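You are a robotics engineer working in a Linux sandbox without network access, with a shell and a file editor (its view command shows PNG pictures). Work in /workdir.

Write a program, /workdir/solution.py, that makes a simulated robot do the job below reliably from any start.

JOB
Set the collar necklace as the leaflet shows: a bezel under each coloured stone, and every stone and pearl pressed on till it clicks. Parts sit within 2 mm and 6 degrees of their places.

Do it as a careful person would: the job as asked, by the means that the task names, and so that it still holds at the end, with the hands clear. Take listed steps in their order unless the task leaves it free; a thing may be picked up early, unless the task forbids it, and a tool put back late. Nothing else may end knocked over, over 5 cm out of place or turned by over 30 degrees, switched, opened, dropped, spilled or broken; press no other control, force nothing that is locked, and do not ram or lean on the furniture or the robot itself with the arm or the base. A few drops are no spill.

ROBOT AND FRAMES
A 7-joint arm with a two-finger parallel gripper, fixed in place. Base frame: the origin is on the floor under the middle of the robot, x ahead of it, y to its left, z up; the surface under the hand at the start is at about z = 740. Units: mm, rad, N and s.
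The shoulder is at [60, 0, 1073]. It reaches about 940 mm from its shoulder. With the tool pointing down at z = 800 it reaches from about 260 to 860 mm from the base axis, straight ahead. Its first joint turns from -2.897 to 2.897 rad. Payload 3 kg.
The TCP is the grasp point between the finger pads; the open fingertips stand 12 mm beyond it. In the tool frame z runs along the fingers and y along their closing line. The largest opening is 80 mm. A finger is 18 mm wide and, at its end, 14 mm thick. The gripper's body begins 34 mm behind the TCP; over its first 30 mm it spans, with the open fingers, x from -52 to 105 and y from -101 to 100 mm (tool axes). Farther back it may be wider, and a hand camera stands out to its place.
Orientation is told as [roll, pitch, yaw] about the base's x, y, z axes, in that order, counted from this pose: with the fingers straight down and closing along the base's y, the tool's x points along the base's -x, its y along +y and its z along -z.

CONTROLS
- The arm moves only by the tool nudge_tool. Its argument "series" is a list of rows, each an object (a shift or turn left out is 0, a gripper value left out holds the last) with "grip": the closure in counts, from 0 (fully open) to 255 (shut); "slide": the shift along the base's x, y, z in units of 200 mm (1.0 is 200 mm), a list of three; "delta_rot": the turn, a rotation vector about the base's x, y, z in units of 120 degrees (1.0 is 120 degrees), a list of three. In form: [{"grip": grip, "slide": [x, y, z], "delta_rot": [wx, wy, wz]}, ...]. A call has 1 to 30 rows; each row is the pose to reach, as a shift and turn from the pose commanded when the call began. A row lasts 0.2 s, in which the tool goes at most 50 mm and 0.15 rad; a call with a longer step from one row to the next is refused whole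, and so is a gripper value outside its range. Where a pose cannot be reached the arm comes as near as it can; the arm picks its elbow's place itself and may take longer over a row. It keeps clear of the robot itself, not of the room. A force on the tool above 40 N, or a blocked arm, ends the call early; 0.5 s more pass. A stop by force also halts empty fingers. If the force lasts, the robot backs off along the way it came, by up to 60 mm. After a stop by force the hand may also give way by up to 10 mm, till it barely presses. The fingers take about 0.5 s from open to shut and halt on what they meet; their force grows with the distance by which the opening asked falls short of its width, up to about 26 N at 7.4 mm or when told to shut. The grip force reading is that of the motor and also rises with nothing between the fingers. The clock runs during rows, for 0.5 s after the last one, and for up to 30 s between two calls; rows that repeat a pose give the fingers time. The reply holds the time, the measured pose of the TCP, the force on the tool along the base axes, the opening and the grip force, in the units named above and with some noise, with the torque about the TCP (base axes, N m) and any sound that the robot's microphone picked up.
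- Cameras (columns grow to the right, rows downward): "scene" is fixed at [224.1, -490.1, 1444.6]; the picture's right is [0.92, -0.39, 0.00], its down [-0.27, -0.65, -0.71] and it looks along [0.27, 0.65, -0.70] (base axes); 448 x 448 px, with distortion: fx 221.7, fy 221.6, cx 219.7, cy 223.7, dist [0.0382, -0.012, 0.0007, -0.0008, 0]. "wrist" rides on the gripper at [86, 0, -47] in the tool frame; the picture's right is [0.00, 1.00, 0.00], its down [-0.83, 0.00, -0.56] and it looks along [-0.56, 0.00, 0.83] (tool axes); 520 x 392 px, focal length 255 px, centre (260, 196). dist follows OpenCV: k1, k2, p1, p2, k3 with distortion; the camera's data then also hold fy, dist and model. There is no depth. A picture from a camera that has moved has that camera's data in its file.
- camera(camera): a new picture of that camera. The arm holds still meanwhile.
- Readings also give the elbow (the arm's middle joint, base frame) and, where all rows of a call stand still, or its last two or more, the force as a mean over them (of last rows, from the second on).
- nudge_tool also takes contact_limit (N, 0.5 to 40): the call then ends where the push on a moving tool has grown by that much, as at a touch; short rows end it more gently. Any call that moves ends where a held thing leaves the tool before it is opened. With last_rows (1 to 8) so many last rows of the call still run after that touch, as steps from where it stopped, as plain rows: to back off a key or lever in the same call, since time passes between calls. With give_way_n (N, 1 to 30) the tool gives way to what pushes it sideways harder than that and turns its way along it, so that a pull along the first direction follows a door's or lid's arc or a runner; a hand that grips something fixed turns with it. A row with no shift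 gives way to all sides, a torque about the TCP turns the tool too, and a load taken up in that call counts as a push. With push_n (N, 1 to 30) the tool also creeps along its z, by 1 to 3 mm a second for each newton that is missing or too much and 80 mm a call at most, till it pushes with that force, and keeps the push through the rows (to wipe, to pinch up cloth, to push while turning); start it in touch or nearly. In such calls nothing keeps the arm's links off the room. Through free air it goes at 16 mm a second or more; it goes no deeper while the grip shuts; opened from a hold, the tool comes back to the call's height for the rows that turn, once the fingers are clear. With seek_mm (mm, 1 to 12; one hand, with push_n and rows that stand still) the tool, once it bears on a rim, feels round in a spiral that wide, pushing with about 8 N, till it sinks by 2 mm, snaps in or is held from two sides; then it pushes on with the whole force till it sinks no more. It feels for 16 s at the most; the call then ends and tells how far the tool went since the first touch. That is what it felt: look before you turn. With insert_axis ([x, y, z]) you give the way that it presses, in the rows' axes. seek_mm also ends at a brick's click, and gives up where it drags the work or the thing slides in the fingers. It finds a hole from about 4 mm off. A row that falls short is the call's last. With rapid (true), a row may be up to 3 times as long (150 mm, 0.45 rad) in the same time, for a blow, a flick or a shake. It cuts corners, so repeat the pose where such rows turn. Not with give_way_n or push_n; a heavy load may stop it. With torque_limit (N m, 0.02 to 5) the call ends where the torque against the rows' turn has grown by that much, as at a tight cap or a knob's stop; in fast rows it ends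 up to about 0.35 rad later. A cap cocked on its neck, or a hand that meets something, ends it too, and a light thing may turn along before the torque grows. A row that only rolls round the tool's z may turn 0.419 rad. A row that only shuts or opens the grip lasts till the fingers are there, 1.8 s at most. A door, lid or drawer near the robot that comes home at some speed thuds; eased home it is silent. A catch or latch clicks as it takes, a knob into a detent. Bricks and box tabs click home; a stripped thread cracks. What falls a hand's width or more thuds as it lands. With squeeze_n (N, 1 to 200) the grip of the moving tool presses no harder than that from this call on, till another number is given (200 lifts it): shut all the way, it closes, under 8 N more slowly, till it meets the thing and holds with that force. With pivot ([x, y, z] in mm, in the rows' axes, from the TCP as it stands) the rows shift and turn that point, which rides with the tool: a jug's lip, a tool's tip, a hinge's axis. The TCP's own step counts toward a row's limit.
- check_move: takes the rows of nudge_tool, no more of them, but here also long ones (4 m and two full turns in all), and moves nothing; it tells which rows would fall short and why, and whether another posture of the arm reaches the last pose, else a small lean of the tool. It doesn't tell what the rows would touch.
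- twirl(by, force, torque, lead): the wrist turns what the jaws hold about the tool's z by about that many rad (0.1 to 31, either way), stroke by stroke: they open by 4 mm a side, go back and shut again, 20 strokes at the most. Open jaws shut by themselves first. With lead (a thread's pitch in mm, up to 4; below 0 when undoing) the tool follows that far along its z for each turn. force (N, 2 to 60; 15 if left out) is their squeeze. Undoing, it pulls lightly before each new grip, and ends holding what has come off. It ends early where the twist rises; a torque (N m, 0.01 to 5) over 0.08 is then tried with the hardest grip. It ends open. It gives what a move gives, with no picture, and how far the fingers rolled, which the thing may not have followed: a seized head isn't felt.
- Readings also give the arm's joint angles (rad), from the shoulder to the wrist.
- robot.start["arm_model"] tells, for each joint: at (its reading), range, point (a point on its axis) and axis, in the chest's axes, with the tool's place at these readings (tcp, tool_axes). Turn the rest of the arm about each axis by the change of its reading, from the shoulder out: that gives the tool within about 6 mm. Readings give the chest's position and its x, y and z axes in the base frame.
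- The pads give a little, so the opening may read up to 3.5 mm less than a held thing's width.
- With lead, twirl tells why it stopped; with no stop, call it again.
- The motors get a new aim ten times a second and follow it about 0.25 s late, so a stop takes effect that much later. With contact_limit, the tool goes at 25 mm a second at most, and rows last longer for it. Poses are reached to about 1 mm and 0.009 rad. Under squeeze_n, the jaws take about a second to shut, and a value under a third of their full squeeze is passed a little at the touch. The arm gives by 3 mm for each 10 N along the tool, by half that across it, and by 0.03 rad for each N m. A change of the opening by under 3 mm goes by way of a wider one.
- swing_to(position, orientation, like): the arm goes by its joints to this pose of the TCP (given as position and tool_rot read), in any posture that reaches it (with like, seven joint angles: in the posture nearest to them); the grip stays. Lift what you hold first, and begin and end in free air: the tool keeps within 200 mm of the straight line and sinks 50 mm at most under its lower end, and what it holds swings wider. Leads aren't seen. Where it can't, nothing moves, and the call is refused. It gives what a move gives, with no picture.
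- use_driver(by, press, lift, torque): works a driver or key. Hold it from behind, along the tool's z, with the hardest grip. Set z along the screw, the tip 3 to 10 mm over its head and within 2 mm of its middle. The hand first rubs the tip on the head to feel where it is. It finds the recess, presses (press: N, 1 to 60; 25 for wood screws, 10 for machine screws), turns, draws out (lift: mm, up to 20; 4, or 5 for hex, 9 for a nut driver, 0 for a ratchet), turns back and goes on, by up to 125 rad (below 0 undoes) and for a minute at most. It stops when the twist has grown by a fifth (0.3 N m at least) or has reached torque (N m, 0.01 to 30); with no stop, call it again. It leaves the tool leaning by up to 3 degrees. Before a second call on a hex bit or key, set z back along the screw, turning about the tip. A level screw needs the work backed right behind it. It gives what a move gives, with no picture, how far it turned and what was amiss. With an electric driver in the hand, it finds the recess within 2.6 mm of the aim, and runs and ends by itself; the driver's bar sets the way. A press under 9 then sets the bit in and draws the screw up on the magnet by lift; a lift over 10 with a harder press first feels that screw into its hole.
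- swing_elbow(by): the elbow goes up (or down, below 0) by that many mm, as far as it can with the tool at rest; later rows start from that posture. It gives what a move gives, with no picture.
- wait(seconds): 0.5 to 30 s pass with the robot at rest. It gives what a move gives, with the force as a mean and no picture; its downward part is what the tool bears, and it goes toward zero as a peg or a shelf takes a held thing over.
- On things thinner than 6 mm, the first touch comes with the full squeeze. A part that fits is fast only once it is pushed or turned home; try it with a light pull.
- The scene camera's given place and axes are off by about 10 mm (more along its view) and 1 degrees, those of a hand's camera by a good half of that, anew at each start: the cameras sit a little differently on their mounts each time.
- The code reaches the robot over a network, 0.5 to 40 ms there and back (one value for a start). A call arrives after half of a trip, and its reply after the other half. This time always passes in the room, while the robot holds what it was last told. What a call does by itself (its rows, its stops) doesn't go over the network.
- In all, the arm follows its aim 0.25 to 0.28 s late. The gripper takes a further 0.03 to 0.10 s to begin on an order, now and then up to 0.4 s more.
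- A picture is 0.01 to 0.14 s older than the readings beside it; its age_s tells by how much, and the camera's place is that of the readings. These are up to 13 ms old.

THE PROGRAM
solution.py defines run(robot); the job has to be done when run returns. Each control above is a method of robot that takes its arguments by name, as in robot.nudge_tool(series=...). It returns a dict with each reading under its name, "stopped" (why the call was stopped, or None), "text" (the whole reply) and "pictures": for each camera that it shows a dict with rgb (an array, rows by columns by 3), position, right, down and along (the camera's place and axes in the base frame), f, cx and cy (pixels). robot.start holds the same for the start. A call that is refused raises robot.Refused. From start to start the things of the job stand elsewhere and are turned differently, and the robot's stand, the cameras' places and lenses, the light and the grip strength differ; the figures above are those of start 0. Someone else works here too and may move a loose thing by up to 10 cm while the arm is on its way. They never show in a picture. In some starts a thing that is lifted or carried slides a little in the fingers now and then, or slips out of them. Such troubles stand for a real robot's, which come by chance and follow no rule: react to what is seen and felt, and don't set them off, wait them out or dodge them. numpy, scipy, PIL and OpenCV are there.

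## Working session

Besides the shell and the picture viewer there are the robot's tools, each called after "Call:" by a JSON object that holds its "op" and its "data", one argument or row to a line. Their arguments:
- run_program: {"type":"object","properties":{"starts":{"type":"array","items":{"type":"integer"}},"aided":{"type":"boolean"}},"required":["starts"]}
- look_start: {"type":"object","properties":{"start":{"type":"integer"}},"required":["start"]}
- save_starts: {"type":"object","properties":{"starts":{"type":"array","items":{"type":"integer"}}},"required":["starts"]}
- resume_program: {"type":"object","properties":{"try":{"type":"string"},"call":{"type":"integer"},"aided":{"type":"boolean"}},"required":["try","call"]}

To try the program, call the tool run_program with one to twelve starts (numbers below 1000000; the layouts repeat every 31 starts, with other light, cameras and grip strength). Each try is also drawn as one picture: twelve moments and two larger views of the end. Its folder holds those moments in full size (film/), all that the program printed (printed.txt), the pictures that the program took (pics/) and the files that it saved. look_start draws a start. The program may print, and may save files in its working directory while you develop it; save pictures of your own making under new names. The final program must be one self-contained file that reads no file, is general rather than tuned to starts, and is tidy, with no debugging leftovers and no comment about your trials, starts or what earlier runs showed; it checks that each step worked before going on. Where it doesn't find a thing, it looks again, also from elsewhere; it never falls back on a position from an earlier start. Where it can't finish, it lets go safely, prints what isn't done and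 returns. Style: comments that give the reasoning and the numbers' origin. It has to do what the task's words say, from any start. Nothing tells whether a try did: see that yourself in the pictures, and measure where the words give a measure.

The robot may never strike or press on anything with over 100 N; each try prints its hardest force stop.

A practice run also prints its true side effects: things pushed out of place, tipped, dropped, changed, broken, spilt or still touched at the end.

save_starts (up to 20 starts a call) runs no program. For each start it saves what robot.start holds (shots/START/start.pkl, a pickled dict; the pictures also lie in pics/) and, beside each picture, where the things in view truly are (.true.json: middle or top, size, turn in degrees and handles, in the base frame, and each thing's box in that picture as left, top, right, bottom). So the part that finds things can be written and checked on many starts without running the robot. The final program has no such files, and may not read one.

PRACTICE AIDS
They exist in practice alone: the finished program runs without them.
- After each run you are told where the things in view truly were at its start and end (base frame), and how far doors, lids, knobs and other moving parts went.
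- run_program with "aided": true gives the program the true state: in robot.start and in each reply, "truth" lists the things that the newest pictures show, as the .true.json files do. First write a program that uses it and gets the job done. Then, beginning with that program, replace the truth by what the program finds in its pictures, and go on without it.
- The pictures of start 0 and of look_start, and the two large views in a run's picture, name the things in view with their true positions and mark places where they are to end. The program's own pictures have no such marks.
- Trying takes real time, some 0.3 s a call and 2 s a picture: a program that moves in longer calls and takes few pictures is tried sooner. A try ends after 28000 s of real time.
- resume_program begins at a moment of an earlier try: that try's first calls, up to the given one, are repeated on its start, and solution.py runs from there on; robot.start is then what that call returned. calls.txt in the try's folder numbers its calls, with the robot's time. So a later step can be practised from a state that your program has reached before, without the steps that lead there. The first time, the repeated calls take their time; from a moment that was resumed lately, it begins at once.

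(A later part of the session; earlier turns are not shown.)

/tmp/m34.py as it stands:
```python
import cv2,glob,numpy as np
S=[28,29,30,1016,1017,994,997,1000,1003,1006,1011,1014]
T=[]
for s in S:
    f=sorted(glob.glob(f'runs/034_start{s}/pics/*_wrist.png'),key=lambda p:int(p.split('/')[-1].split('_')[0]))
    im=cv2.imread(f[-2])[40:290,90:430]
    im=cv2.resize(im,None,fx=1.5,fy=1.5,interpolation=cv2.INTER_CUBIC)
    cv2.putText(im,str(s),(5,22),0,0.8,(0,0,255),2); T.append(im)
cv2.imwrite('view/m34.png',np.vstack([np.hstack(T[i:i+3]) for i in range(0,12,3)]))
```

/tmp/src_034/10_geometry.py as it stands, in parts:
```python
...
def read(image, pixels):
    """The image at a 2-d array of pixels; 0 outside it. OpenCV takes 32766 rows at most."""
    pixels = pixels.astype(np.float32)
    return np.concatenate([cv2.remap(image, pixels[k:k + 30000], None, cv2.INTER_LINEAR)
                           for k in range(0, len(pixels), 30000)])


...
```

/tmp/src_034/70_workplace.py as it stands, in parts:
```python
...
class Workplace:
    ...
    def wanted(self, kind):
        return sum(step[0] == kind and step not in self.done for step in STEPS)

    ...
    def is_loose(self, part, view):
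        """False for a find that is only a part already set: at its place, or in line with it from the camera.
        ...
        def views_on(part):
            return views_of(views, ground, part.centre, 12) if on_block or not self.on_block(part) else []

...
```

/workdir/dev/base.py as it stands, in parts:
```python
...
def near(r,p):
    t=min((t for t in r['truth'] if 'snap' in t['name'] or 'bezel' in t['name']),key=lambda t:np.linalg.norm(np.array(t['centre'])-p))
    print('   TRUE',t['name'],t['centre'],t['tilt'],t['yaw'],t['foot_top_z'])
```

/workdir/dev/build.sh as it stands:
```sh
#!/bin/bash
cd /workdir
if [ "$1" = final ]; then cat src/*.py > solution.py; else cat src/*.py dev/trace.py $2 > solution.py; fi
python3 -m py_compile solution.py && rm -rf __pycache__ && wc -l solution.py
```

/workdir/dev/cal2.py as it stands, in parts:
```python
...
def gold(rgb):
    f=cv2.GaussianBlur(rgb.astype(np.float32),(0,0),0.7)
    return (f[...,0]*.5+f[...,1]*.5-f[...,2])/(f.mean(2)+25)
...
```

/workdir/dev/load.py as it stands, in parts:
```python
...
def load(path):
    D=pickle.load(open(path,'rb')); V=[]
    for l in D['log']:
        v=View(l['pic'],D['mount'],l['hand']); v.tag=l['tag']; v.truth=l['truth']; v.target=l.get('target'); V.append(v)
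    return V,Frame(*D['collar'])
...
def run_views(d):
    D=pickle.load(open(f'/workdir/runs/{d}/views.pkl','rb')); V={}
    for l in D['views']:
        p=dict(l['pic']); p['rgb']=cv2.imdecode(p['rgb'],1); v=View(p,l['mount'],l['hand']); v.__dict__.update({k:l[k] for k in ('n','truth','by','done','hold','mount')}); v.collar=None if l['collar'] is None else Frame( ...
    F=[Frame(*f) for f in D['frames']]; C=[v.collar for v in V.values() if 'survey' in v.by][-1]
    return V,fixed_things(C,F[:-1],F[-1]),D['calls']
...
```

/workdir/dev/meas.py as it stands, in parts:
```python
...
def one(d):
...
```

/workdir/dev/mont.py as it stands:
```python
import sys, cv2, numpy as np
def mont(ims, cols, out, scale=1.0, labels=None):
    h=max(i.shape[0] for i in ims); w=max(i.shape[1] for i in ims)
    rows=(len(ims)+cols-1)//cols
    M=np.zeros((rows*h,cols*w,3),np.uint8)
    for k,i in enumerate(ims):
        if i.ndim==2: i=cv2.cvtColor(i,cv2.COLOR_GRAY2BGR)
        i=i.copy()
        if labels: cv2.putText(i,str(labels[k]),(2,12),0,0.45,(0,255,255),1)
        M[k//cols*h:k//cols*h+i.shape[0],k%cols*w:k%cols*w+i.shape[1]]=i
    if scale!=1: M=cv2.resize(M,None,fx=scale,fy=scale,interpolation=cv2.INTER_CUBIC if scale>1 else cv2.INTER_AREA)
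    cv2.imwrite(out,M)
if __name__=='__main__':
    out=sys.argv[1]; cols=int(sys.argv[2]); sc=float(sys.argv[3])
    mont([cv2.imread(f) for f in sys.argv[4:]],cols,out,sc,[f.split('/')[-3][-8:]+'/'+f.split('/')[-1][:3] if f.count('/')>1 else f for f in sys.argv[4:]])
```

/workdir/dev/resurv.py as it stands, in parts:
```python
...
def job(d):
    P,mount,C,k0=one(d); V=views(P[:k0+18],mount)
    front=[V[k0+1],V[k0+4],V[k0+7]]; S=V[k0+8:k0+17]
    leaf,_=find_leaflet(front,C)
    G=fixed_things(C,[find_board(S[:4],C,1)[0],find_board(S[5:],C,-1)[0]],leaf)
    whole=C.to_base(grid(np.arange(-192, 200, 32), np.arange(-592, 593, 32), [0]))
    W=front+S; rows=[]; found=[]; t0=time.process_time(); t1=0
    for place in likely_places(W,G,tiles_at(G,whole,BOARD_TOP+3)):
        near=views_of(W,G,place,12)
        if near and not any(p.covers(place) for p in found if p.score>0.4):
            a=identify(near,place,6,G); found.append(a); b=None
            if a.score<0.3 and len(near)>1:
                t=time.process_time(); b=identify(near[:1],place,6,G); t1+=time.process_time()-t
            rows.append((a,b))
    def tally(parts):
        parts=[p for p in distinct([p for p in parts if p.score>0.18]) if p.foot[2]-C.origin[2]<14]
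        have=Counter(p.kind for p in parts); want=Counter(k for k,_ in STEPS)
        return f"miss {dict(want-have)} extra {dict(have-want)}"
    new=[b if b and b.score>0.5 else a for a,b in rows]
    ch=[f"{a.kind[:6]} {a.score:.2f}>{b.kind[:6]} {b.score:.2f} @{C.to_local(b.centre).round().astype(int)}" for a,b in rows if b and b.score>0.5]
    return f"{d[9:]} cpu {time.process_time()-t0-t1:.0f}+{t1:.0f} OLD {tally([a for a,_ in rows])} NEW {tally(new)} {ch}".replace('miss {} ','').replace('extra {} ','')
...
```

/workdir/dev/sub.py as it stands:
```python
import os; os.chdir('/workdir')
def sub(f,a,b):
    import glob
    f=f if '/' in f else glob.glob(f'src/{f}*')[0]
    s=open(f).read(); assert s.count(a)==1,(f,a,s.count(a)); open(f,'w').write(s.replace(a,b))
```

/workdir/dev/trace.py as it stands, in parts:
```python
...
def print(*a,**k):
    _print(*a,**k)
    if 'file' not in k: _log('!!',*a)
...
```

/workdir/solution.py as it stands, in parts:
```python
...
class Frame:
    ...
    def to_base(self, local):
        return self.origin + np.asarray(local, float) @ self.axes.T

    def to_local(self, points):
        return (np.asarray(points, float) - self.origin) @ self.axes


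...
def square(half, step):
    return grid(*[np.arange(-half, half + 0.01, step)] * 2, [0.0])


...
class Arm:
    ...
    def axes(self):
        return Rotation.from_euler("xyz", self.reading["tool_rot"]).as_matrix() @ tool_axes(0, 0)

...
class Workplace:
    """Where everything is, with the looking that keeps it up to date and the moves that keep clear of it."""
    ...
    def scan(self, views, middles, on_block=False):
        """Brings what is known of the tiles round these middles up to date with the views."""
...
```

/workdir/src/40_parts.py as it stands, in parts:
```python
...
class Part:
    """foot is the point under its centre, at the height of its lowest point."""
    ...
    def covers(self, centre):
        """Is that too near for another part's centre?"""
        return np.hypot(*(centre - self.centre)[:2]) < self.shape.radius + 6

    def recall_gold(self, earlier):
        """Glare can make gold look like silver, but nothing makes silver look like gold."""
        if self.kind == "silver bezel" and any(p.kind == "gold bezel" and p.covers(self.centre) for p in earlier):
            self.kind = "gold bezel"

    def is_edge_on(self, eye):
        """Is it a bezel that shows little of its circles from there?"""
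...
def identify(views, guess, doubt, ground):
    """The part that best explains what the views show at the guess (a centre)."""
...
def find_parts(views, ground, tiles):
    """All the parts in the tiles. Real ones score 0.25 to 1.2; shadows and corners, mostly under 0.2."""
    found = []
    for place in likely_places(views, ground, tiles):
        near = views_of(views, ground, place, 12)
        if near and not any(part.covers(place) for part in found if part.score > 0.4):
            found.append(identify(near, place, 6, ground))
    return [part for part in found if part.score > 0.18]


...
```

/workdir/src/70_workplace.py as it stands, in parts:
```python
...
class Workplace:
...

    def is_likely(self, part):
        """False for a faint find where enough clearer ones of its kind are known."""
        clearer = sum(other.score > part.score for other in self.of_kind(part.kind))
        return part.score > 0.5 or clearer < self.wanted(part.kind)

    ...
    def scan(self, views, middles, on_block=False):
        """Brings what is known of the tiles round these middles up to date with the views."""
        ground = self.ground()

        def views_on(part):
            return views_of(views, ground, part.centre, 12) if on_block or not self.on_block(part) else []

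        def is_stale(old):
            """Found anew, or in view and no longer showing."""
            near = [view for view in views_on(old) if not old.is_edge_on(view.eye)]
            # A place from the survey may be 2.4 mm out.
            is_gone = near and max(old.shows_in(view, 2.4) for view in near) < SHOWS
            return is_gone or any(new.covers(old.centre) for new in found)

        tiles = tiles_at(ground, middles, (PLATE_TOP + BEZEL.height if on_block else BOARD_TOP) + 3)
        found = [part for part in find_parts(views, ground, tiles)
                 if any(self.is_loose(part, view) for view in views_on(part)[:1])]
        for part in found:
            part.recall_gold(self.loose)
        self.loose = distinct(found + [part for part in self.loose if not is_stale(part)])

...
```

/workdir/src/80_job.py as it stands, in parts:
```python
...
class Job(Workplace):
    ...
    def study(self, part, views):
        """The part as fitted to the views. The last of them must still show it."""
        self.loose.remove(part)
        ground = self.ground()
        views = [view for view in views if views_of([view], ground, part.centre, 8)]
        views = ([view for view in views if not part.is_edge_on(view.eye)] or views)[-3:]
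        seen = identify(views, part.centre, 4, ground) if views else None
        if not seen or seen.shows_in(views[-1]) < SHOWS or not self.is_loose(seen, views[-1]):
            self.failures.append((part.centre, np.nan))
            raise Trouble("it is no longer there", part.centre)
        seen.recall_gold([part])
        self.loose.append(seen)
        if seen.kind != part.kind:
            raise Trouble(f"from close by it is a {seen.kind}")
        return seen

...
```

View /workdir/view/a.png

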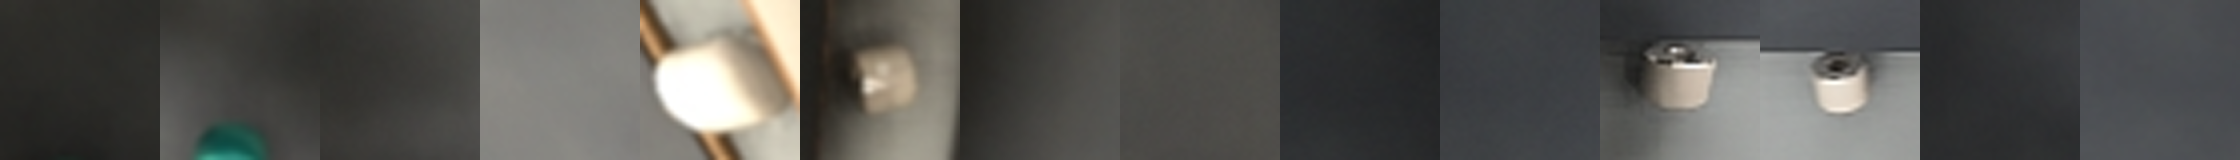

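```bash
cd /workdir && rm -rf /tmp/src_035 && cp -r src /tmp/src_035 && cat > /tmp/e.py <<'E'
exec(open('/workdir/dev/sub.py').read())
sub('40','''            found.append(identify(near, place, 6, ground))
''','''            part = identify(near, place, 6, ground)
            if part.score < 0.3 and len(near) > 1:
                # Far views disagree by a mm or two, which can spoil the fit of a small or tilted part.
                part = max(part, identify(near[:1], place, 6, ground), key=lambda part: part.score)
            found.append(part)
''')
sub('70','''    def is_likely(self, part):
''','''    def named_rightly(self, part, earlier):
        """The find, with what else is known of its kind. Glare can make gold look like silver, but nothing makes
        silver look like gold. A small gold bezel's scalloped rim can pass for the large one's, of which there
        is only one."""
        was_gold = any(other.kind == "gold bezel" and other.covers(part.centre) for other in earlier)
        if part.kind == "silver bezel" and was_gold or part.kind == "large gold bezel" and not self.wanted(part.kind):
            return Part("gold bezel", part.foot, part.axis, part.score)
        return part

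    def is_likely(self, part):
''')
sub('40','''    def recall_gold(self, earlier):
        """Glare can make gold look like silver, but nothing makes silver look like gold."""
        if self.kind == "silver bezel" and any(p.kind == "gold bezel" and p.covers(self.centre) for p in earlier):
            self.kind = "gold bezel"

''','')
sub('70','''        found = [part for part in find_parts(views, ground, tiles)
                 if any(self.is_loose(part, view) for view in views_on(part)[:1])]
        for part in found:
            part.recall_gold(self.loose)
''','''        found = [self.named_rightly(part, self.loose) for part in find_parts(views, ground, tiles)
                 if any(self.is_loose(part, view) for view in views_on(part)[:1])]
''')
sub('80','''        seen.recall_gold([part])
''','''        seen = self.named_rightly(seen, [part])
''')
E
python /tmp/e.py && grep -n recall_gold src/*.py dev/trace.py; sed -i 's/b if b and b.score>0.5 else a/b if b and b.score>a.score else a/; s/for a,b in rows if b and b.score>0.5\]/for a,b in rows if b and b.score>0.18 and a.score<=0.18]/' dev/resurv.py && sed -i 's/a=identify(near,place,6,G); found.append(a); b=None/a=identify(near,place,6,G); found.append(a); b=None/' dev/resurv.py && time python dev/resurv.py $(cd runs; ls -d 034_* 035_* 024_*) | grep -v "OLD NEW \[\]" | sed 's/cpu [0-9+]* //'
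```

```text
16 OLD miss {'pearl': 1} NEW ['pearl 0.15>pearl 0.51 @[ 75 347   7]']
19 OLD NEW extra {'silver bezel': 1} ['silver -0.13>silver 0.24 @[  63 -470    4]']
22 OLD miss {'gold bezel': 1} extra {'silver bezel': 1} NEW miss {'gold bezel': 1} extra {'silver bezel': 1} []
1011 OLD NEW extra {'silver bezel': 1} ['silver -0.14>silver 0.27 @[  64 -468    4]']
30 OLD NEW ['silver 0.06>silver 0.41 @[144 289  35]']
997 OLD extra {'silver bezel': 1} NEW extra {'silver bezel': 3} ['silver -0.11>silver 0.30 @[131 196   4]', 'silver -0.14>silver 0.25 @[  90 -256    4]']
2022 OLD miss {'gold bezel': 1} NEW extra {'silver bezel': 1} ['gold b 0.11>gold b 0.81 @[-143  220    6]', 'silver -0.15>silver 0.19 @[  88 -469    4]']
2024 OLD miss {'purple stone': 1} NEW miss {'purple stone': 1} []
2027 OLD NEW extra {'silver bezel': 1} ['silver -0.15>silver 0.18 @[  89 -470    4]']
2028 OLD NEW ['teal s -0.60>silver 0.31 @[-21 145  38]']
2030 OLD miss {'pearl': 1} NEW ['silver -0.08>pearl 0.28 @[ -88 -158    6]']
2031 OLD miss {'pearl': 1} NEW extra {'silver bezel': 1} ['pearl 0.00>pearl 0.34 @[ 76 347   7]', 'silver -0.06>silver 0.18 @[182 168  24]']
real	3m52.018s
user	7m24.578s
sys	0m9.273s
```

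```bash
cd /workdir && cat > /tmp/e.py <<'E'
exec(open('/workdir/dev/sub.py').read())
sub('40','''                # Far views disagree by a mm or two, which can spoil the fit of a small or tilted part.
                part = max(part, identify(near[:1], place, 6, ground), key=lambda part: part.score)
''','''                # Far views disagree by a mm or two, which can spoil the fit of a small or tilted part.
                # In one view alone, though, a grey corner can score 0.4 as a silver bezel.
                alone = identify(near[:1], place, 6, ground)
                if alone.score > max(part.score, 0.45 if alone.kind == "silver bezel" else 0):
                    part = alone
''')
E
python /tmp/e.py && dev/build.sh final && awk 'length>119' solution.py | wc -l && diff -r /tmp/src_035 src | grep -c '^[<>]'
cat > /tmp/t.py <<'E'
exec(open('/workdir/dev/load.py').read())
V,G,_=run_views('036_start2018')
for n in (86,91,96):
    v=V[n]; W=Workplace(None); W.bench=G; W.collar,W.done=v.collar,list(v.done)
    W.scan([v],v.collar.to_base([-107,415,3.5])+square(48,32)@v.collar.axes.T)
    print(n,[(p.kind,round(p.score,2),v.collar.to_local(p.centre).round(1)) for p in W.loose])
E
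python /tmp/t.py
python - <<'E'
for r in ('035','036'):
    a=[l.split() for l in open(f'/workdir/runs/{r}_start2024/calls.txt')]
    t=0; line=''; out=[]
    for n,s,_,k in a:
        d=float(s)-t; t=float(s)
        line+= ' C' if k=='camera' else ' S' if k=='swing_to' else ' %.1f'%d
    import re
    # the stretch from each hover picture to the picture over the stud holds the shutting call
    segs=[s.strip() for s in line.split('C')]
    print(r,' | '.join(s for s in segs if len(s.split())>=4))
E
```

```text
1792 solution.py
0
29
86 [('gold bezel', np.float64(0.5), array([-106.1,  415.4,    4.4]))]
91 [('gold bezel', np.float64(0.49), array([-106.3,  415. ,    4. ]))]
96 [('gold bezel', np.float64(0.53), array([-107.6,  415.6,    9.7]))]
035 1.9 2.9 S 0.9 | 1.6 0.7 0.7 0.7 1.2 1.1 2.9 | 1.4 0.7 0.7 2.5 1.5 1.1 | 1.5 0.7 1.1 1.2 1.7 | 1.4 0.7 0.7 0.7 2.5 0.9 1.1 | 1.7 0.7 1.2 1.1 2.5 | 1.4 0.7 0.7 0.7 2.5 0.9 1.1 | 1.9 0.8 1.1 1.1 1.8 2.5 0.9 1.1 3.6 | 1.5 1.2 1.1 3.0 | 1.3 0.7 0.7 0.7 2.6 1.1 1.1 | 1.6 0.7 1.2 1.1 3.2 | 1.3 2.5 0.9 1.1 | 1.9 0.7 1.2 1.1 3.1 | 1.4 2.5 1.3 1.1 | 1.9 0.7 1.1 1.1 3.6 | 1.3 0.7 2.6 1.4 1.1 | 1.5 1.7 1.1 2.8 | 1.3 0.8 0.7 0.7 1.5 2.7 0.9 1.1 2.6 | 1.5 0.7 1.7 1.1 2.2 | 1.5 0.8 0.7 0.7 1.5 1.7 0.9 1.2 3.7 | 1.4 0.9 1.7 1.1 3.1 | 1.5 1.5 2.1 0.9 1.1 2.4 | 1.5 1.7 1.1 2.6 | 1.4 0.7 1.8 0.9 1.1 3.2 | 1.6 0.7 0.7 0.7 1.7 1.1 2.2 | 1.5 0.7 0.9 0.7 1.6 1.0 0.9 1.2 2.9 | 1.7 0.8 1.7 1.1 3.2 | 1.3 1.5 1.3 1.2 2.5 | 1.8 0.7 0.7 1.7 0.7 1.1 2.8 | 1.6 0.7 1.4 1.7 0.9 1.2 2.3 | 1.7 0.7 1.6 1.1 2.6 | 1.3 1.8 0.9 1.1 3.0 | 1.7 1.5 1.2 2.1 | 1.6 0.7 0.7 0.7 1.5 2.0 1.0 1.1 2.6 | 1.5 0.7 1.5 1.1 2.4 | 1.5 0.7 0.8 0.7 1.6 2.0 1.2 1.1 3.0 | 1.8 1.5 1.1 2.6 | 1.3 1.7 0.9 1.1 1.5 2.2 S 1.5
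036 1.9 2.9 S 0.9 | 1.6 1.1 1.1 3.4 | 1.4 0.7 0.7 0.7 2.5 1.1 1.1 | 1.7 1.1 1.1 1.8 | 1.4 2.5 0.9 1.1 | 4.1 0.8 0.7 0.7 1.1 1.1 2.6 | 1.3 2.9 0.9 1.1 | 1.8 0.7 1.1 1.1 1.7 2.1 1.0 1.1 3.7 | 2.1 1.1 1.3 2.6 | 1.3 0.7 0.7 2.6 0.9 1.1 | 1.5 0.8 1.1 1.1 3.1 | 1.4 0.7 0.7 0.7 2.5 1.0 1.1 | 1.6 1.1 1.1 3.2 | 1.3 0.7 0.7 0.8 2.6 0.9 1.1 | 2.1 0.7 1.1 1.1 3.6 | 1.3 0.8 0.7 2.5 1.3 1.1 | 1.7 1.7 1.1 2.8 | 1.4 0.7 0.7 0.7 1.8 0.9 1.1 2.8 | 1.8 0.7 1.7 1.2 2.1 | 1.4 0.7 0.7 0.7 1.9 1.0 1.1 3.7 | 1.8 1.7 1.1 3.0 | 1.5 0.8 0.7 0.7 1.4 2.7 0.9 1.1 2.6 | 1.5 0.9 1.7 1.1 2.6 | 1.3 0.7 0.8 0.7 1.7 0.9 1.1 3.2 | 1.8 0.7 1.7 1.1 2.1 | 1.5 0.7 0.7 0.9 1.7 0.9 1.1 3.0 | 1.8 1.7 1.2 3.1 | 1.4 0.7 0.7 0.7 1.6 1.2 1.1 2.4 | 1.8 0.7 1.7 1.1 2.8 | 1.5 0.7 0.7 0.7 1.5 2.1 0.9 1.1 2.4 | 1.7 0.7 1.5 1.1 2.5 | 1.6 0.7 0.7 0.7 1.8 0.9 1.1 3.0 | 1.7 0.7 1.5 1.1 2.2 | 1.4 1.5 1.6 1.1 2.6 | 1.5 0.7 1.5 1.1 2.4 | 1.4 1.7 0.9 1.1 3.0 | 1.6 0.8 0.7 1.5 1.1 2.6 | 1.3 0.7 0.8 0.7 1.8 0.9 1.1 1.5 2.1 S 1.5
```

Call:
{"op": "run_program", "data": {
  "starts": [3107,3103,3115,3116,3109,3117,3118,3120,3121,3123,3126,3127],
  "aided": false
}}

```text
start 3107: the program ran to its end; ended at 578 s after 434 calls; force stops 0; side effects: none; picture: runs/037_start3107/film.png
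truly, at the start (base frame, mm): bezel middle [441.0, 98.0, 744.0], turned -77.0 degrees; bezel middle [655.0, 211.0, 750.0], turned -66.0 degrees; bezel middle [124.0, 562.0, 750.0], turned -134.0 degrees; large bezel middle [594.0, 73.0, 747.0], turned -35.0 degrees; bezel middle [321.0, 188.0, 744.0], turned 120.0 degrees; bezel middle [114.0, 445.0, 748.0], turned -55.0 degrees; bezel middle [528.0, 267.0, 750.0], turned -105.0 degrees; snap stone middle [170.0, 752.0, 749.0], turned 126.0 degrees; snap stone middle [-4.0, 526.0, 749.0], turned -57.0 degrees; snap stone middle [-17.0, 604.0, 749.0], turned -10.0 degrees; large snap stone middle [600.0, 174.0, 755.0], turned 120.0 degrees; snap stone middle [586.0, 333.0, 749.0], turned -1.0 degrees; snap stone middle [10.0, 642.0, 749.0], turned -107.0 degrees; snap stone middle [424.0, 213.0, 755.0], turned 133.0 degrees; snap pearl middle [692.0, 167.0, 747.0], turned 46.0 degrees; snap pearl middle [179.0, 663.0, 753.0], turned 166.0 degrees
truly, at the end (base frame, mm): bezel middle [270.0, 347.0, 770.0], turned -157.0 degrees; bezel middle [260.0, 388.0, 770.0], turned -66.0 degrees; bezel middle [410.0, 287.0, 770.0], turned 177.0 degrees; large bezel middle [294.0, 312.0, 770.0], turned -24.0 degrees; bezel middle [266.0, 429.0, 770.0], turned 169.0 degrees; bezel middle [369.0, 281.0, 770.0], turned -58.0 degrees; bezel middle [328.0, 289.0, 770.0], turned -24.0 degrees; snap stone middle [266.0, 429.0, 778.0], turned 123.0 degrees; snap stone middle [368.0, 280.0, 778.0], turned -62.0 degrees; snap stone middle [269.0, 347.0, 778.0], turned 30.0 degrees; large snap stone middle [293.0, 312.0, 779.0], turned 119.0 degrees; snap stone middle [328.0, 289.0, 778.0], turned 33.0 degrees; snap stone middle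 [260.0, 387.0, 778.0], turned -93.0 degrees; snap stone middle [410.0, 287.0, 778.0], turned 73.0 degrees; snap pearl middle [292.0, 404.0, 776.0], turned 66.0 degrees; snap pearl middle [301.0, 354.0, 776.0], turned 165.0 degrees
pearl for stud 10: it is no longer there
18 of 18 parts are set.

start 3103: the program ran to its end; ended at 550 s after 412 calls; force stops 0; side effects: none; picture: runs/037_start3103/film.png
truly, at the start (base frame, mm): bezel middle [579.0, -302.0, 744.0], turned 75.0 degrees; bezel middle [722.0, -184.0, 750.0], turned -102.0 degrees; bezel middle [619.0, 348.0, 750.0], turned -145.0 degrees; large bezel middle [595.0, -368.0, 744.0], turned -79.0 degrees; bezel middle [757.0, -127.0, 750.0], turned -154.0 degrees; bezel middle [685.0, 457.0, 747.0], turned 88.0 degrees; bezel middle [806.0, -236.0, 749.0], turned -136.0 degrees; snap stone middle [674.0, 364.0, 755.0], turned -160.0 degrees; snap stone middle [593.0, 227.0, 751.0], turned 0.0 degrees; snap stone middle [863.0, 292.0, 749.0], turned 126.0 degrees; large snap stone middle [550.0, -203.0, 749.0], turned 142.0 degrees; snap stone middle [681.0, -111.0, 755.0], turned 61.0 degrees; snap stone middle [712.0, 344.0, 755.0], turned -113.0 degrees; snap stone middle [635.0, -307.0, 755.0], turned 134.0 degrees; snap pearl middle [831.0, -330.0, 747.0], turned -156.0 degrees; snap pearl middle [785.0, 374.0, 753.0], turned 64.0 degrees
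truly, at the end (base frame, mm): bezel middle [636.0, 105.0, 770.0], turned -5.0 degrees; bezel middle [659.0, -12.0, 770.0], turned -122.0 degrees; bezel middle [693.0, -37.0, 770.0], turned 165.0 degrees; large bezel middle [628.0, 63.0, 770.0], turned -162.0 degrees; bezel middle [637.0, 23.0, 770.0], turned -74.0 degrees; bezel middle [658.0, 141.0, 770.0], turned 61.0 degrees; bezel middle [691.0, 165.0, 770.0], turned -90.0 degrees; snap stone middle [693.0, -37.0, 778.0], turned -159.0 degrees; snap stone middle [659.0, -12.0, 778.0], turned -10.0 degrees; snap stone middle [635.0, 105.0, 778.0], turned 136.0 degrees; large snap stone middle [628.0, 64.0, 779.0], turned 143.0 degrees; snap stone middle [636.0, 23.0, 778.0], turned 22.0 degrees; snap stone middle [657.0, 140.0, 778.0], turned -102.0 degrees; snap stone middle [691.0, 165.0, 778.0], turned 135.0 degrees; snap pearl middle [692.0, 129.0, 776.0], turned 155.0 degrees; snap pearl middle [663.0, 87.0, 776.0], turned 64.0 degrees
18 of 18 parts are set.

start 3115: the program ran to its end; ended at 677 s after 518 calls; force stops 0; side effects: none; picture: runs/037_start3115/film.png
truly, at the start (base frame, mm): bezel middle [817.0, 346.0, 744.0], turned 73.0 degrees; bezel middle [691.0, 420.0, 744.0], turned -135.0 degrees; bezel middle [104.0, 626.0, 744.0], turned 62.0 degrees; large bezel middle [725.0, 347.0, 749.0], turned 57.0 degrees; bezel middle [757.0, 159.0, 744.0], turned 8.0 degrees; bezel middle [76.0, 692.0, 744.0], turned 48.0 degrees; bezel middle [618.0, 403.0, 748.0], turned -87.0 degrees; snap stone middle [266.0, 519.0, 752.0], turned -17.0 degrees; snap stone middle [278.0, 764.0, 755.0], turned 35.0 degrees; snap stone middle [337.0, 653.0, 755.0], turned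 83.0 degrees; large snap stone middle [704.0, 223.0, 755.0], turned -78.0 degrees; snap stone middle [688.0, 308.0, 755.0], turned 71.0 degrees; snap stone middle [347.0, 780.0, 749.0], turned 65.0 degrees; snap stone middle [485.0, 233.0, 749.0], turned 168.0 degrees; snap pearl middle [525.0, 325.0, 747.0], turned 58.0 degrees; snap pearl middle [300.0, 805.0, 747.0], turned -90.0 degrees
truly, at the end (base frame, mm): bezel middle [434.0, 395.0, 770.0], turned 153.0 degrees; bezel middle [475.0, 387.0, 770.0], turned -135.0 degrees; bezel middle [515.0, 393.0, 770.0], turned 13.0 degrees; large bezel middle [399.0, 418.0, 770.0], turned 16.0 degrees; bezel middle [376.0, 453.0, 770.0], turned -72.0 degrees; bezel middle [366.0, 493.0, 770.0], turned 48.0 degrees; bezel middle [372.0, 534.0, 770.0], turned -34.0 degrees; snap stone middle [372.0, 535.0, 778.0], turned -20.0 degrees; snap stone middle [474.0, 386.0, 778.0], turned 34.0 degrees; snap stone middle [434.0, 395.0, 778.0], turned 43.0 degrees; large snap stone middle [399.0, 418.0, 779.0], turned -77.0 degrees; snap stone middle [375.0, 453.0, 778.0], turned 112.0 degrees; snap stone middle [366.0, 493.0, 778.0], turned 76.0 degrees; snap stone middle [516.0, 393.0, 778.0], turned 167.0 degrees; snap pearl middle [441.0, 427.0, 776.0], turned 17.0 degrees; snap pearl middle [490.0, 419.0, 776.0], turned 31.0 degrees
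pearl for stud 7: the part slipped out of the fingers
18 of 18 parts are set.

start 3116: the program ran to its end; ended at 601 s after 478 calls; force stops 0; side effects: none; picture: runs/037_start3116/film.png
truly, at the start (base frame, mm): bezel middle [802.0, 205.0, 744.0], turned -23.0 degrees; bezel middle [683.0, 243.0, 750.0], turned 28.0 degrees; bezel middle [286.0, 742.0, 750.0], turned 73.0 degrees; large bezel middle [615.0, 154.0, 749.0], turned -5.0 degrees; bezel middle [718.0, 112.0, 744.0], turned 129.0 degrees; bezel middle [392.0, 722.0, 744.0], turned -50.0 degrees; snap stone middle [310.0, 415.0, 749.0], turned 134.0 degrees; snap stone middle [156.0, 593.0, 749.0], turned 11.0 degrees; snap stone middle [112.0, 645.0, 749.0], turned 53.0 degrees; large snap stone middle [719.0, 332.0, 755.0], turned -37.0 degrees; snap stone middle [650.0, 202.0, 755.0], turned 125.0 degrees; snap stone middle [245.0, 508.0, 749.0], turned -73.0 degrees; snap stone middle [755.0, 230.0, 752.0], turned -89.0 degrees; snap pearl middle [567.0, 194.0, 747.0], turned -45.0 degrees; snap pearl middle [236.0, 675.0, 753.0], turned 75.0 degrees; snap pearl middle [284.0, 795.0, 747.0], turned 138.0 degrees
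truly, at the end (base frame, mm): bezel middle [376.0, 453.0, 770.0], turned 57.0 degrees; bezel middle [475.0, 387.0, 770.0], turned 28.0 degrees; bezel middle [515.0, 393.0, 770.0], turned 134.0 degrees; large bezel middle [399.0, 419.0, 770.0], turned -20.0 degrees; bezel middle [434.0, 396.0, 770.0], turned -150.0 degrees; bezel middle [366.0, 494.0, 770.0], turned -48.0 degrees; bezel middle [372.0, 535.0, 770.0], turned -96.0 degrees; snap stone middle [372.0, 535.0, 778.0], turned 134.0 degrees; snap stone middle [366.0, 493.0, 778.0], turned 21.0 degrees; snap stone middle [434.0, 395.0, 778.0], turned 3.0 degrees; large snap stone middle [399.0, 418.0, 779.0], turned -35.0 degrees; snap stone middle [375.0, 453.0, 778.0], turned 151.0 degrees; snap stone middle [474.0, 386.0, 778.0], turned -83.0 degrees; snap stone middle [516.0, 393.0, 778.0], turned -76.0 degrees; snap pearl middle [398.0, 510.0, 776.0], turned -56.0 degrees; snap pearl middle [490.0, 419.0, 776.0], turned 125.0 degrees
pearl for stud 8: it is no longer there
pearl for stud 9: it is no longer there
pearl for stud 10: it is no longer there
18 of 18 parts are set.

start 3109: the program ran to its end; ended at 459 s after 368 calls; force stops 0; side effects: none; picture: runs/037_start3109/film.png
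truly, at the start (base frame, mm): bezel middle [695.0, 203.0, 750.0], turned 54.0 degrees; bezel middle [508.0, 262.0, 750.0], turned -111.0 degrees; bezel middle [196.0, 454.0, 749.0], turned -139.0 degrees; large bezel middle [713.0, 278.0, 744.0], turned -28.0 degrees; bezel middle [546.0, 221.0, 750.0], turned -55.0 degrees; bezel middle [271.0, 724.0, 744.0], turned -94.0 degrees; bezel middle [786.0, 236.0, 744.0], turned 171.0 degrees; snap stone middle [222.0, 694.0, 755.0], turned -56.0 degrees; snap stone middle [174.0, 407.0, 749.0], turned 139.0 degrees; snap stone middle [86.0, 721.0, 749.0], turned -32.0 degrees; large snap stone middle [589.0, 76.0, 755.0], turned -60.0 degrees; snap stone middle [569.0, 286.0, 755.0], turned 34.0 degrees; snap stone middle [108.0, 531.0, 755.0], turned -26.0 degrees; snap stone middle [608.0, 329.0, 752.0], turned -130.0 degrees; snap pearl middle [484.0, 149.0, 753.0], turned -35.0 degrees; snap pearl middle [134.0, 629.0, 753.0], turned 120.0 degrees
truly, at the end (base frame, mm): bezel middle [304.0, 383.0, 770.0], turned -26.0 degrees; bezel middle [403.0, 315.0, 770.0], turned -111.0 degrees; bezel middle [445.0, 322.0, 770.0], turned 172.0 degrees; large bezel middle [328.0, 348.0, 770.0], turned -26.0 degrees; bezel middle [362.0, 325.0, 770.0], turned 25.0 degrees; bezel middle [295.0, 423.0, 770.0], turned -55.0 degrees; bezel middle [302.0, 465.0, 770.0], turned -129.0 degrees; snap stone middle [445.0, 322.0, 778.0], turned -56.0 degrees; snap stone middle [404.0, 315.0, 778.0], turned 139.0 degrees; snap stone middle [304.0, 382.0, 778.0], turned 10.0 degrees; large snap stone middle [328.0, 348.0, 779.0], turned -60.0 degrees; snap stone middle [363.0, 324.0, 778.0], turned -6.0 degrees; snap stone middle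 [295.0, 423.0, 778.0], turned -16.0 degrees; snap stone middle [301.0, 464.0, 778.0], turned -131.0 degrees; snap pearl middle [370.0, 357.0, 776.0], turned -34.0 degrees; snap pearl middle [328.0, 439.0, 776.0], turned 70.0 degrees
18 of 18 parts are set.

start 3117: the program ran to its end; ended at 529 s after 409 calls; force stops 0; side effects: none; picture: runs/037_start3117/film.png
truly, at the start (base frame, mm): bezel middle [613.0, -98.0, 750.0], turned 79.0 degrees; bezel middle [557.0, 490.0, 750.0], turned 25.0 degrees; large bezel middle [552.0, -130.0, 750.0], turned -50.0 degrees; bezel middle [699.0, -92.0, 744.0], turned 53.0 degrees; bezel middle [520.0, 549.0, 748.0], turned 179.0 degrees; bezel middle [479.0, -10.0, 748.0], turned -133.0 degrees; snap stone middle [481.0, 504.0, 755.0], turned -41.0 degrees; snap stone middle [484.0, 427.0, 755.0], turned -111.0 degrees; snap stone middle [522.0, 604.0, 749.0], turned -163.0 degrees; large snap stone middle [645.0, -54.0, 755.0], turned 8.0 degrees; snap stone middle [571.0, -26.0, 755.0], turned -179.0 degrees; snap stone middle [431.0, 529.0, 749.0], turned -99.0 degrees; snap pearl middle [686.0, 390.0, 747.0], turned -165.0 degrees; snap pearl middle [405.0, 478.0, 747.0], turned 92.0 degrees; snap pearl middle [409.0, 425.0, 747.0], turned 158.0 degrees
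truly, at the end (base frame, mm): bezel middle [487.0, 123.0, 770.0], turned 166.0 degrees; bezel middle [509.0, 88.0, 770.0], turned 79.0 degrees; bezel middle [542.0, 266.0, 770.0], turned 76.0 degrees; large bezel middle [478.0, 165.0, 770.0], turned -50.0 degrees; bezel middle [486.0, 206.0, 770.0], turned -26.0 degrees; bezel middle [508.0, 241.0, 770.0], turned 121.0 degrees; bezel middle [543.0, 64.0, 770.0], turned 179.0 degrees; snap stone middle [542.0, 63.0, 778.0], turned -39.0 degrees; snap stone middle [508.0, 88.0, 778.0], turned -120.0 degrees; snap stone middle [485.0, 205.0, 778.0], turned -153.0 degrees; large snap stone middle [478.0, 164.0, 779.0], turned 7.0 degrees; snap stone middle [486.0, 123.0, 778.0], turned 151.0 degrees; snap stone middle [507.0, 241.0, 778.0], turned -90.0 degrees; snap stone middle [541.0, 266.0, 778.0], turned 131.0 degrees; snap pearl middle [514.0, 141.0, 776.0], turned -116.0 degrees; snap pearl middle [543.0, 100.0, 776.0], turned -114.0 degrees
silver bezel for stud 0: the collar is not where it was
18 of 18 parts are set.

start 3118: the program ran to its end; ended at 455 s after 388 calls; force stops 0; side effects: none; picture: runs/037_start3118/film.png
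truly, at the start (base frame, mm): bezel middle [382.0, 175.0, 750.0], turned 131.0 degrees; bezel middle [656.0, 255.0, 744.0], turned -43.0 degrees; bezel middle [78.0, 716.0, 748.0], turned 172.0 degrees; large bezel middle [501.0, 335.0, 748.0], turned 54.0 degrees; bezel middle [684.0, 200.0, 744.0], turned -124.0 degrees; bezel middle [171.0, 737.0, 744.0], turned -136.0 degrees; bezel middle [560.0, 50.0, 744.0], turned 39.0 degrees; snap stone middle [133.0, 498.0, 755.0], turned -44.0 degrees; snap stone middle [216.0, 291.0, 749.0], turned -95.0 degrees; snap stone middle [132.0, 578.0, 755.0], turned -41.0 degrees; large snap stone middle [601.0, 114.0, 749.0], turned -76.0 degrees; snap stone middle [412.0, 232.0, 755.0], turned -132.0 degrees; snap stone middle [98.0, 465.0, 755.0], turned -68.0 degrees; snap stone middle [458.0, 83.0, 755.0], turned 95.0 degrees; snap pearl middle [425.0, 162.0, 753.0], turned 164.0 degrees; snap pearl middle [-61.0, 669.0, 747.0], turned -93.0 degrees
truly, at the end (base frame, mm): bezel middle [375.0, 322.0, 770.0], turned 93.0 degrees; bezel middle [225.0, 422.0, 770.0], turned -42.0 degrees; bezel middle [230.0, 464.0, 770.0], turned 151.0 degrees; large bezel middle [258.0, 347.0, 770.0], turned 14.0 degrees; bezel middle [234.0, 382.0, 770.0], turned -164.0 degrees; bezel middle [334.0, 316.0, 770.0], turned -136.0 degrees; bezel middle [293.0, 324.0, 770.0], turned -41.0 degrees; snap stone middle [375.0, 322.0, 778.0], turned -43.0 degrees; snap stone middle [333.0, 315.0, 778.0], turned -96.0 degrees; snap stone middle [234.0, 382.0, 778.0], turned 0.0 degrees; large snap stone middle [258.0, 347.0, 779.0], turned -75.0 degrees; snap stone middle [292.0, 324.0, 778.0], turned -162.0 degrees; snap stone middle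 [224.0, 422.0, 778.0], turned -57.0 degrees; snap stone middle [230.0, 464.0, 778.0], turned 96.0 degrees; snap pearl middle [299.0, 356.0, 776.0], turned 163.0 degrees; snap pearl middle [257.0, 439.0, 776.0], turned -145.0 degrees
large gold bezel for stud 3: from close by it is a gold bezel
18 of 18 parts are set.

start 3120: the program ran to its end; ended at 540 s after 411 calls; force stops 0; side effects: none; picture: runs/037_start3120/film.png
truly, at the start (base frame, mm): bezel middle [750.0, 241.0, 744.0], turned 156.0 degrees; bezel middle [599.0, 447.0, 744.0], turned -66.0 degrees; bezel middle [157.0, 771.0, 750.0], turned -17.0 degrees; large bezel middle [432.0, 288.0, 749.0], turned 47.0 degrees; bezel middle [595.0, 262.0, 750.0], turned 127.0 degrees; bezel middle [74.0, 736.0, 744.0], turned -41.0 degrees; bezel middle [638.0, 118.0, 744.0], turned 111.0 degrees; snap stone middle [59.0, 643.0, 755.0], turned 106.0 degrees; snap stone middle [62.0, 585.0, 749.0], turned -24.0 degrees; snap stone middle [27.0, 709.0, 749.0], turned -66.0 degrees; large snap stone middle [539.0, 154.0, 753.0], turned -122.0 degrees; snap stone middle [652.0, 322.0, 755.0], turned 22.0 degrees; snap stone middle [-9.0, 658.0, 749.0], turned 122.0 degrees; snap stone middle [468.0, 199.0, 749.0], turned -136.0 degrees; snap pearl middle [598.0, 116.0, 747.0], turned -143.0 degrees; snap pearl middle [270.0, 806.0, 747.0], turned 61.0 degrees
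truly, at the end (base frame, mm): bezel middle [305.0, 452.0, 770.0], turned 122.0 degrees; bezel middle [404.0, 387.0, 770.0], turned -66.0 degrees; bezel middle [301.0, 535.0, 770.0], turned 3.0 degrees; large bezel middle [328.0, 419.0, 770.0], turned 76.0 degrees; bezel middle [363.0, 395.0, 770.0], turned -153.0 degrees; bezel middle [296.0, 494.0, 770.0], turned -93.0 degrees; bezel middle [445.0, 394.0, 770.0], turned 69.0 degrees; snap stone middle [445.0, 393.0, 778.0], turned 106.0 degrees; snap stone middle [295.0, 493.0, 778.0], turned -14.0 degrees; snap stone middle [304.0, 453.0, 778.0], turned -25.0 degrees; large snap stone middle [328.0, 418.0, 779.0], turned -123.0 degrees; snap stone middle [363.0, 395.0, 778.0], turned -18.0 degrees; snap stone middle [404.0, 386.0, 778.0], turned 121.0 degrees; snap stone middle [301.0, 535.0, 778.0], turned -135.0 degrees; snap pearl middle [337.0, 460.0, 776.0], turned 149.0 degrees; snap pearl middle [328.0, 510.0, 776.0], turned 14.0 degrees
silver bezel for stud 4: the part slipped out of the fingers
18 of 18 parts are set.

start 3121: the program ran to its end; ended at 523 s after 417 calls; force stops 0; side effects: none; picture: runs/037_start3121/film.png
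truly, at the start (base frame, mm): bezel middle [718.0, -169.0, 750.0], turned -123.0 degrees; bezel middle [510.0, -314.0, 744.0], turned -174.0 degrees; bezel middle [655.0, 181.0, 748.0], turned 110.0 degrees; bezel middle [512.0, 283.0, 744.0], turned -110.0 degrees; bezel middle [548.0, -163.0, 750.0], turned 83.0 degrees; snap stone middle [631.0, 301.0, 755.0], turned 36.0 degrees; snap stone middle [579.0, 362.0, 755.0], turned -26.0 degrees; snap stone middle [662.0, 439.0, 749.0], turned 1.0 degrees; large snap stone middle [792.0, -288.0, 749.0], turned 55.0 degrees; snap stone middle [513.0, -44.0, 749.0], turned -153.0 degrees; snap stone middle [575.0, 225.0, 755.0], turned 3.0 degrees; snap stone middle [640.0, -196.0, 755.0], turned -60.0 degrees; snap pearl middle [763.0, -208.0, 748.0], turned -121.0 degrees; snap pearl middle [521.0, 360.0, 747.0], turned -52.0 degrees; snap pearl middle [785.0, 428.0, 747.0], turned 170.0 degrees; snap pearl middle [554.0, 263.0, 753.0], turned -105.0 degrees
truly, at the end (base frame, mm): bezel middle [586.0, -27.0, 770.0], turned -42.0 degrees; bezel middle [608.0, 90.0, 770.0], turned -173.0 degrees; bezel middle [641.0, 115.0, 770.0], turned 171.0 degrees; large bezel middle [577.0, 14.0, 770.0], turned -123.0 degrees; bezel middle [585.0, 54.0, 770.0], turned 15.0 degrees; bezel middle [609.0, -62.0, 770.0], turned -110.0 degrees; bezel middle [642.0, -87.0, 770.0], turned 21.0 degrees; snap stone middle [642.0, -87.0, 778.0], turned 36.0 degrees; snap stone middle [607.0, 90.0, 778.0], turned -17.0 degrees; snap stone middle [585.0, 55.0, 778.0], turned 31.0 degrees; large snap stone middle [578.0, 14.0, 779.0], turned 55.0 degrees; snap stone middle [586.0, -27.0, 778.0], turned 177.0 degrees; snap stone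 middle [609.0, -62.0, 778.0], turned -7.0 degrees; snap stone middle [641.0, 115.0, 778.0], turned -62.0 degrees; snap pearl middle [614.0, -9.0, 776.0], turned -122.0 degrees; snap pearl middle [642.0, 79.0, 776.0], turned -101.0 degrees
18 of 18 parts are set.

start 3123: the program ran to its end; ended at 462 s after 370 calls; force stops 0; side effects: none; picture: runs/037_start3123/film.png
truly, at the start (base frame, mm): bezel middle [497.0, 272.0, 750.0], turned 173.0 degrees; bezel middle [525.0, 223.0, 750.0], turned -134.0 degrees; bezel middle [256.0, 768.0, 744.0], turned -80.0 degrees; large bezel middle [456.0, 159.0, 747.0], turned 54.0 degrees; bezel middle [679.0, 243.0, 750.0], turned -14.0 degrees; bezel middle [178.0, 631.0, 750.0], turned -94.0 degrees; bezel middle [622.0, 31.0, 744.0], turned -172.0 degrees; snap stone middle [287.0, 701.0, 749.0], turned -105.0 degrees; snap stone middle [121.0, 688.0, 752.0], turned -158.0 degrees; snap stone middle [280.0, 619.0, 755.0], turned -25.0 degrees; large snap stone middle [719.0, 141.0, 749.0], turned -102.0 degrees; snap stone middle [386.0, 199.0, 749.0], turned 68.0 degrees; snap stone middle [169.0, 405.0, 749.0], turned -39.0 degrees; snap stone middle [642.0, 341.0, 749.0], turned 65.0 degrees; snap pearl middle [586.0, 296.0, 753.0], turned -55.0 degrees; snap pearl middle [75.0, 644.0, 749.0], turned 32.0 degrees
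truly, at the end (base frame, mm): bezel middle [445.0, 323.0, 770.0], turned 164.0 degrees; bezel middle [404.0, 316.0, 770.0], turned -134.0 degrees; bezel middle [301.0, 465.0, 770.0], turned -10.0 degrees; large bezel middle [328.0, 348.0, 770.0], turned 78.0 degrees; bezel middle [363.0, 325.0, 770.0], turned 67.0 degrees; bezel middle [295.0, 423.0, 770.0], turned -95.0 degrees; bezel middle [305.0, 382.0, 770.0], turned 110.0 degrees; snap stone middle [301.0, 464.0, 778.0], turned -105.0 degrees; snap stone middle [295.0, 423.0, 778.0], turned -158.0 degrees; snap stone middle [304.0, 382.0, 778.0], turned 14.0 degrees; large snap stone middle [328.0, 348.0, 779.0], turned -101.0 degrees; snap stone middle [363.0, 324.0, 778.0], turned 39.0 degrees; snap stone middle [404.0, 315.0, 778.0], turned -48.0 degrees; snap stone middle [445.0, 322.0, 778.0], turned 65.0 degrees; snap pearl middle [370.0, 357.0, 776.0], turned -56.0 degrees; snap pearl middle [328.0, 439.0, 776.0], turned -96.0 degrees
18 of 18 parts are set.

start 3126: the program ran to its end; ended at 500 s after 390 calls; force stops 0; side effects: none; picture: runs/037_start3126/film.png
truly, at the start (base frame, mm): bezel middle [533.0, 62.0, 744.0], turned -76.0 degrees; bezel middle [408.0, 164.0, 744.0], turned 30.0 degrees; bezel middle [164.0, 706.0, 750.0], turned 172.0 degrees; large bezel middle [585.0, 347.0, 750.0], turned 161.0 degrees; bezel middle [758.0, 203.0, 744.0], turned -112.0 degrees; bezel middle [55.0, 608.0, 748.0], turned -152.0 degrees; bezel middle [650.0, 57.0, 744.0], turned 5.0 degrees; snap stone middle [158.0, 429.0, 749.0], turned 152.0 degrees; snap stone middle [205.0, 809.0, 749.0], turned -72.0 degrees; snap stone middle [264.0, 731.0, 749.0],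 turned 132.0 degrees; large snap stone middle [316.0, 266.0, 749.0], turned 52.0 degrees; snap stone middle [553.0, 283.0, 755.0], turned 7.0 degrees; snap stone middle [120.0, 763.0, 749.0], turned -15.0 degrees; snap stone middle [698.0, 319.0, 749.0], turned 84.0 degrees; snap pearl middle [509.0, 488.0, 747.0], turned 57.0 degrees; snap pearl middle [151.0, 624.0, 753.0], turned -3.0 degrees
truly, at the end (base frame, mm): bezel middle [363.0, 325.0, 770.0], turned 5.0 degrees; bezel middle [403.0, 316.0, 770.0], turned 30.0 degrees; bezel middle [445.0, 323.0, 770.0], turned 122.0 degrees; large bezel middle [328.0, 348.0, 770.0], turned 160.0 degrees; bezel middle [301.0, 465.0, 770.0], turned -62.0 degrees; bezel middle [295.0, 422.0, 770.0], turned 155.0 degrees; bezel middle [305.0, 382.0, 770.0], turned -74.0 degrees; snap stone middle [445.0, 322.0, 778.0], turned 152.0 degrees; snap stone middle [295.0, 423.0, 778.0], turned -73.0 degrees; snap stone middle [304.0, 382.0, 778.0], turned 101.0 degrees; large snap stone middle [328.0, 348.0, 779.0], turned 51.0 degrees; snap stone middle [363.0, 324.0, 778.0], turned -29.0 degrees; snap stone middle [404.0, 315.0, 778.0], turned -16.0 degrees; snap stone middle [301.0, 464.0, 778.0], turned 83.0 degrees; snap pearl middle [370.0, 357.0, 776.0], turned 57.0 degrees; snap pearl middle [328.0, 439.0, 776.0], turned -52.0 degrees
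18 of 18 parts are set.

start 3127: the program ran to its end; ended at 438 s after 338 calls; force stops 0; side effects: none; picture: runs/037_start3127/film.png
truly, at the start (base frame, mm): bezel middle [675.0, -474.0, 744.0], turned 70.0 degrees; bezel middle [462.0, -429.0, 744.0], turned 156.0 degrees; large bezel middle [730.0, -287.0, 744.0], turned 60.0 degrees; bezel middle [609.0, -284.0, 750.0], turned -150.0 degrees; bezel middle [749.0, 288.0, 744.0], turned 157.0 degrees; bezel middle [542.0, -292.0, 750.0], turned -20.0 degrees; snap stone middle [608.0, 342.0, 755.0], turned 62.0 degrees; snap stone middle [648.0, 247.0, 755.0], turned -164.0 degrees; snap stone middle [489.0, 145.0, 752.0], turned 9.0 degrees; large snap stone middle [477.0, -265.0, 749.0], turned -144.0 degrees; snap stone middle [744.0, -418.0, 749.0], turned 18.0 degrees; snap stone middle [475.0, -365.0, 749.0], turned 120.0 degrees; snap pearl middle [547.0, -445.0, 747.0], turned -179.0 degrees; bead board middle [600.0, -310.0, 743.0], turned -90.0 degrees
truly, at the end (base frame, mm): bezel middle [591.0, 65.0, 770.0], turned 80.0 degrees; bezel middle [558.0, 40.0, 770.0], turned 166.0 degrees; bezel middle [593.0, -137.0, 770.0], turned -82.0 degrees; large bezel middle [528.0, -36.0, 770.0], turned 60.0 degrees; bezel middle [536.0, -78.0, 770.0], turned -69.0 degrees; bezel middle [558.0, -112.0, 770.0], turned 157.0 degrees; bezel middle [536.0, 5.0, 770.0], turned -101.0 degrees; snap stone middle [592.0, -137.0, 778.0], turned 63.0 degrees; snap stone middle [559.0, -112.0, 778.0], turned -174.0 degrees; snap stone middle [536.0, -77.0, 778.0], turned -22.0 degrees; large snap stone middle [528.0, -36.0, 779.0], turned -144.0 degrees; snap stone middle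 [535.0, 5.0, 778.0], turned -11.0 degrees; snap stone middle [557.0, 40.0, 778.0], turned -27.0 degrees; snap stone middle [591.0, 65.0, 778.0], turned 120.0 degrees; snap pearl middle [564.0, -59.0, 776.0], turned 131.0 degrees; snap pearl middle [563.0, -13.0, 776.0], turned -1.0 degrees
18 of 18 parts are set.
```

```bash
cd /workdir && for d in runs/037_*; do cmp $d/solution.py solution.py; done; cat src/*.py | cmp - solution.py && echo "solution.py = clean build = the file that ran"; grep -c -i -E "truth|open\(|pickle|imwrite" solution.py; sed -e 's/^S=.*/S=[3107,3103,3115,3116,3109,3117,3118,3120,3121,3123,3126,3127]/; s/034_/037_/; s/m34/m37/; s/fx=1.5,fy=1.5/fx=1.25,fy=1.25/' /tmp/m34.py > /tmp/m37.py && python /tmp/m37.py && python dev/meas.py $(cd runs; ls -d 037_*) | cut -d'|' -f1-3 | sed 's/ dz [^|]*|/ |/; s/calerr [0-9.]* //; s/ dz .*//'
```

```text
solution.py = clean build = the file that ran
0
037_start3103 collar moved 0.8 mm 0.5 deg | off max 1.0 | pearls off [0.8 1.  0.6 0.5]
037_start3107 collar moved 1.0 mm 0.5 deg | off max 1.4 | pearls off [1.4 0.9 0.9 0.8]
037_start3109 collar moved 0.7 mm 0.2 deg | off max 1.4 | pearls off [0.3 0.  0.6 0.5]
037_start3115 collar moved 0.9 mm 0.5 deg | off max 1.7 | pearls off [1.1 0.8 0.8 0.8]
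037_start3116 collar moved 0.8 mm 0.5 deg | off max 1.9 | pearls off [0.8 0.2 1.  0.6]
037_start3117 collar moved 0.8 mm 0.2 deg | off max 1.6 | pearls off [1.  0.4 0.4 0.6]
037_start3118 collar moved 1.0 mm 0.5 deg | off max 1.2 | pearls off [0.8 0.4 0.4 0.7]
037_start3120 collar moved 1.0 mm 0.5 deg | off max 1.4 | pearls off [1.4 0.9 0.8 0.5]
037_start3121 collar moved 0.4 mm 0.5 deg | off max 1.8 | pearls off [0.4 0.1 0.3 0. ]
037_start3123 collar moved 1.1 mm 0.3 deg | off max 1.5 | pearls off [0.9 0.9 1.2 1.4]
037_start3126 collar moved 0.8 mm 0.3 deg | off max 1.4 | pearls off [0.4 0.5 0.3 1.2]
037_start3127 collar moved 0.8 mm 0.3 deg | off max 1.2 | pearls off [0.3 0.3 0.3 0.5]
```

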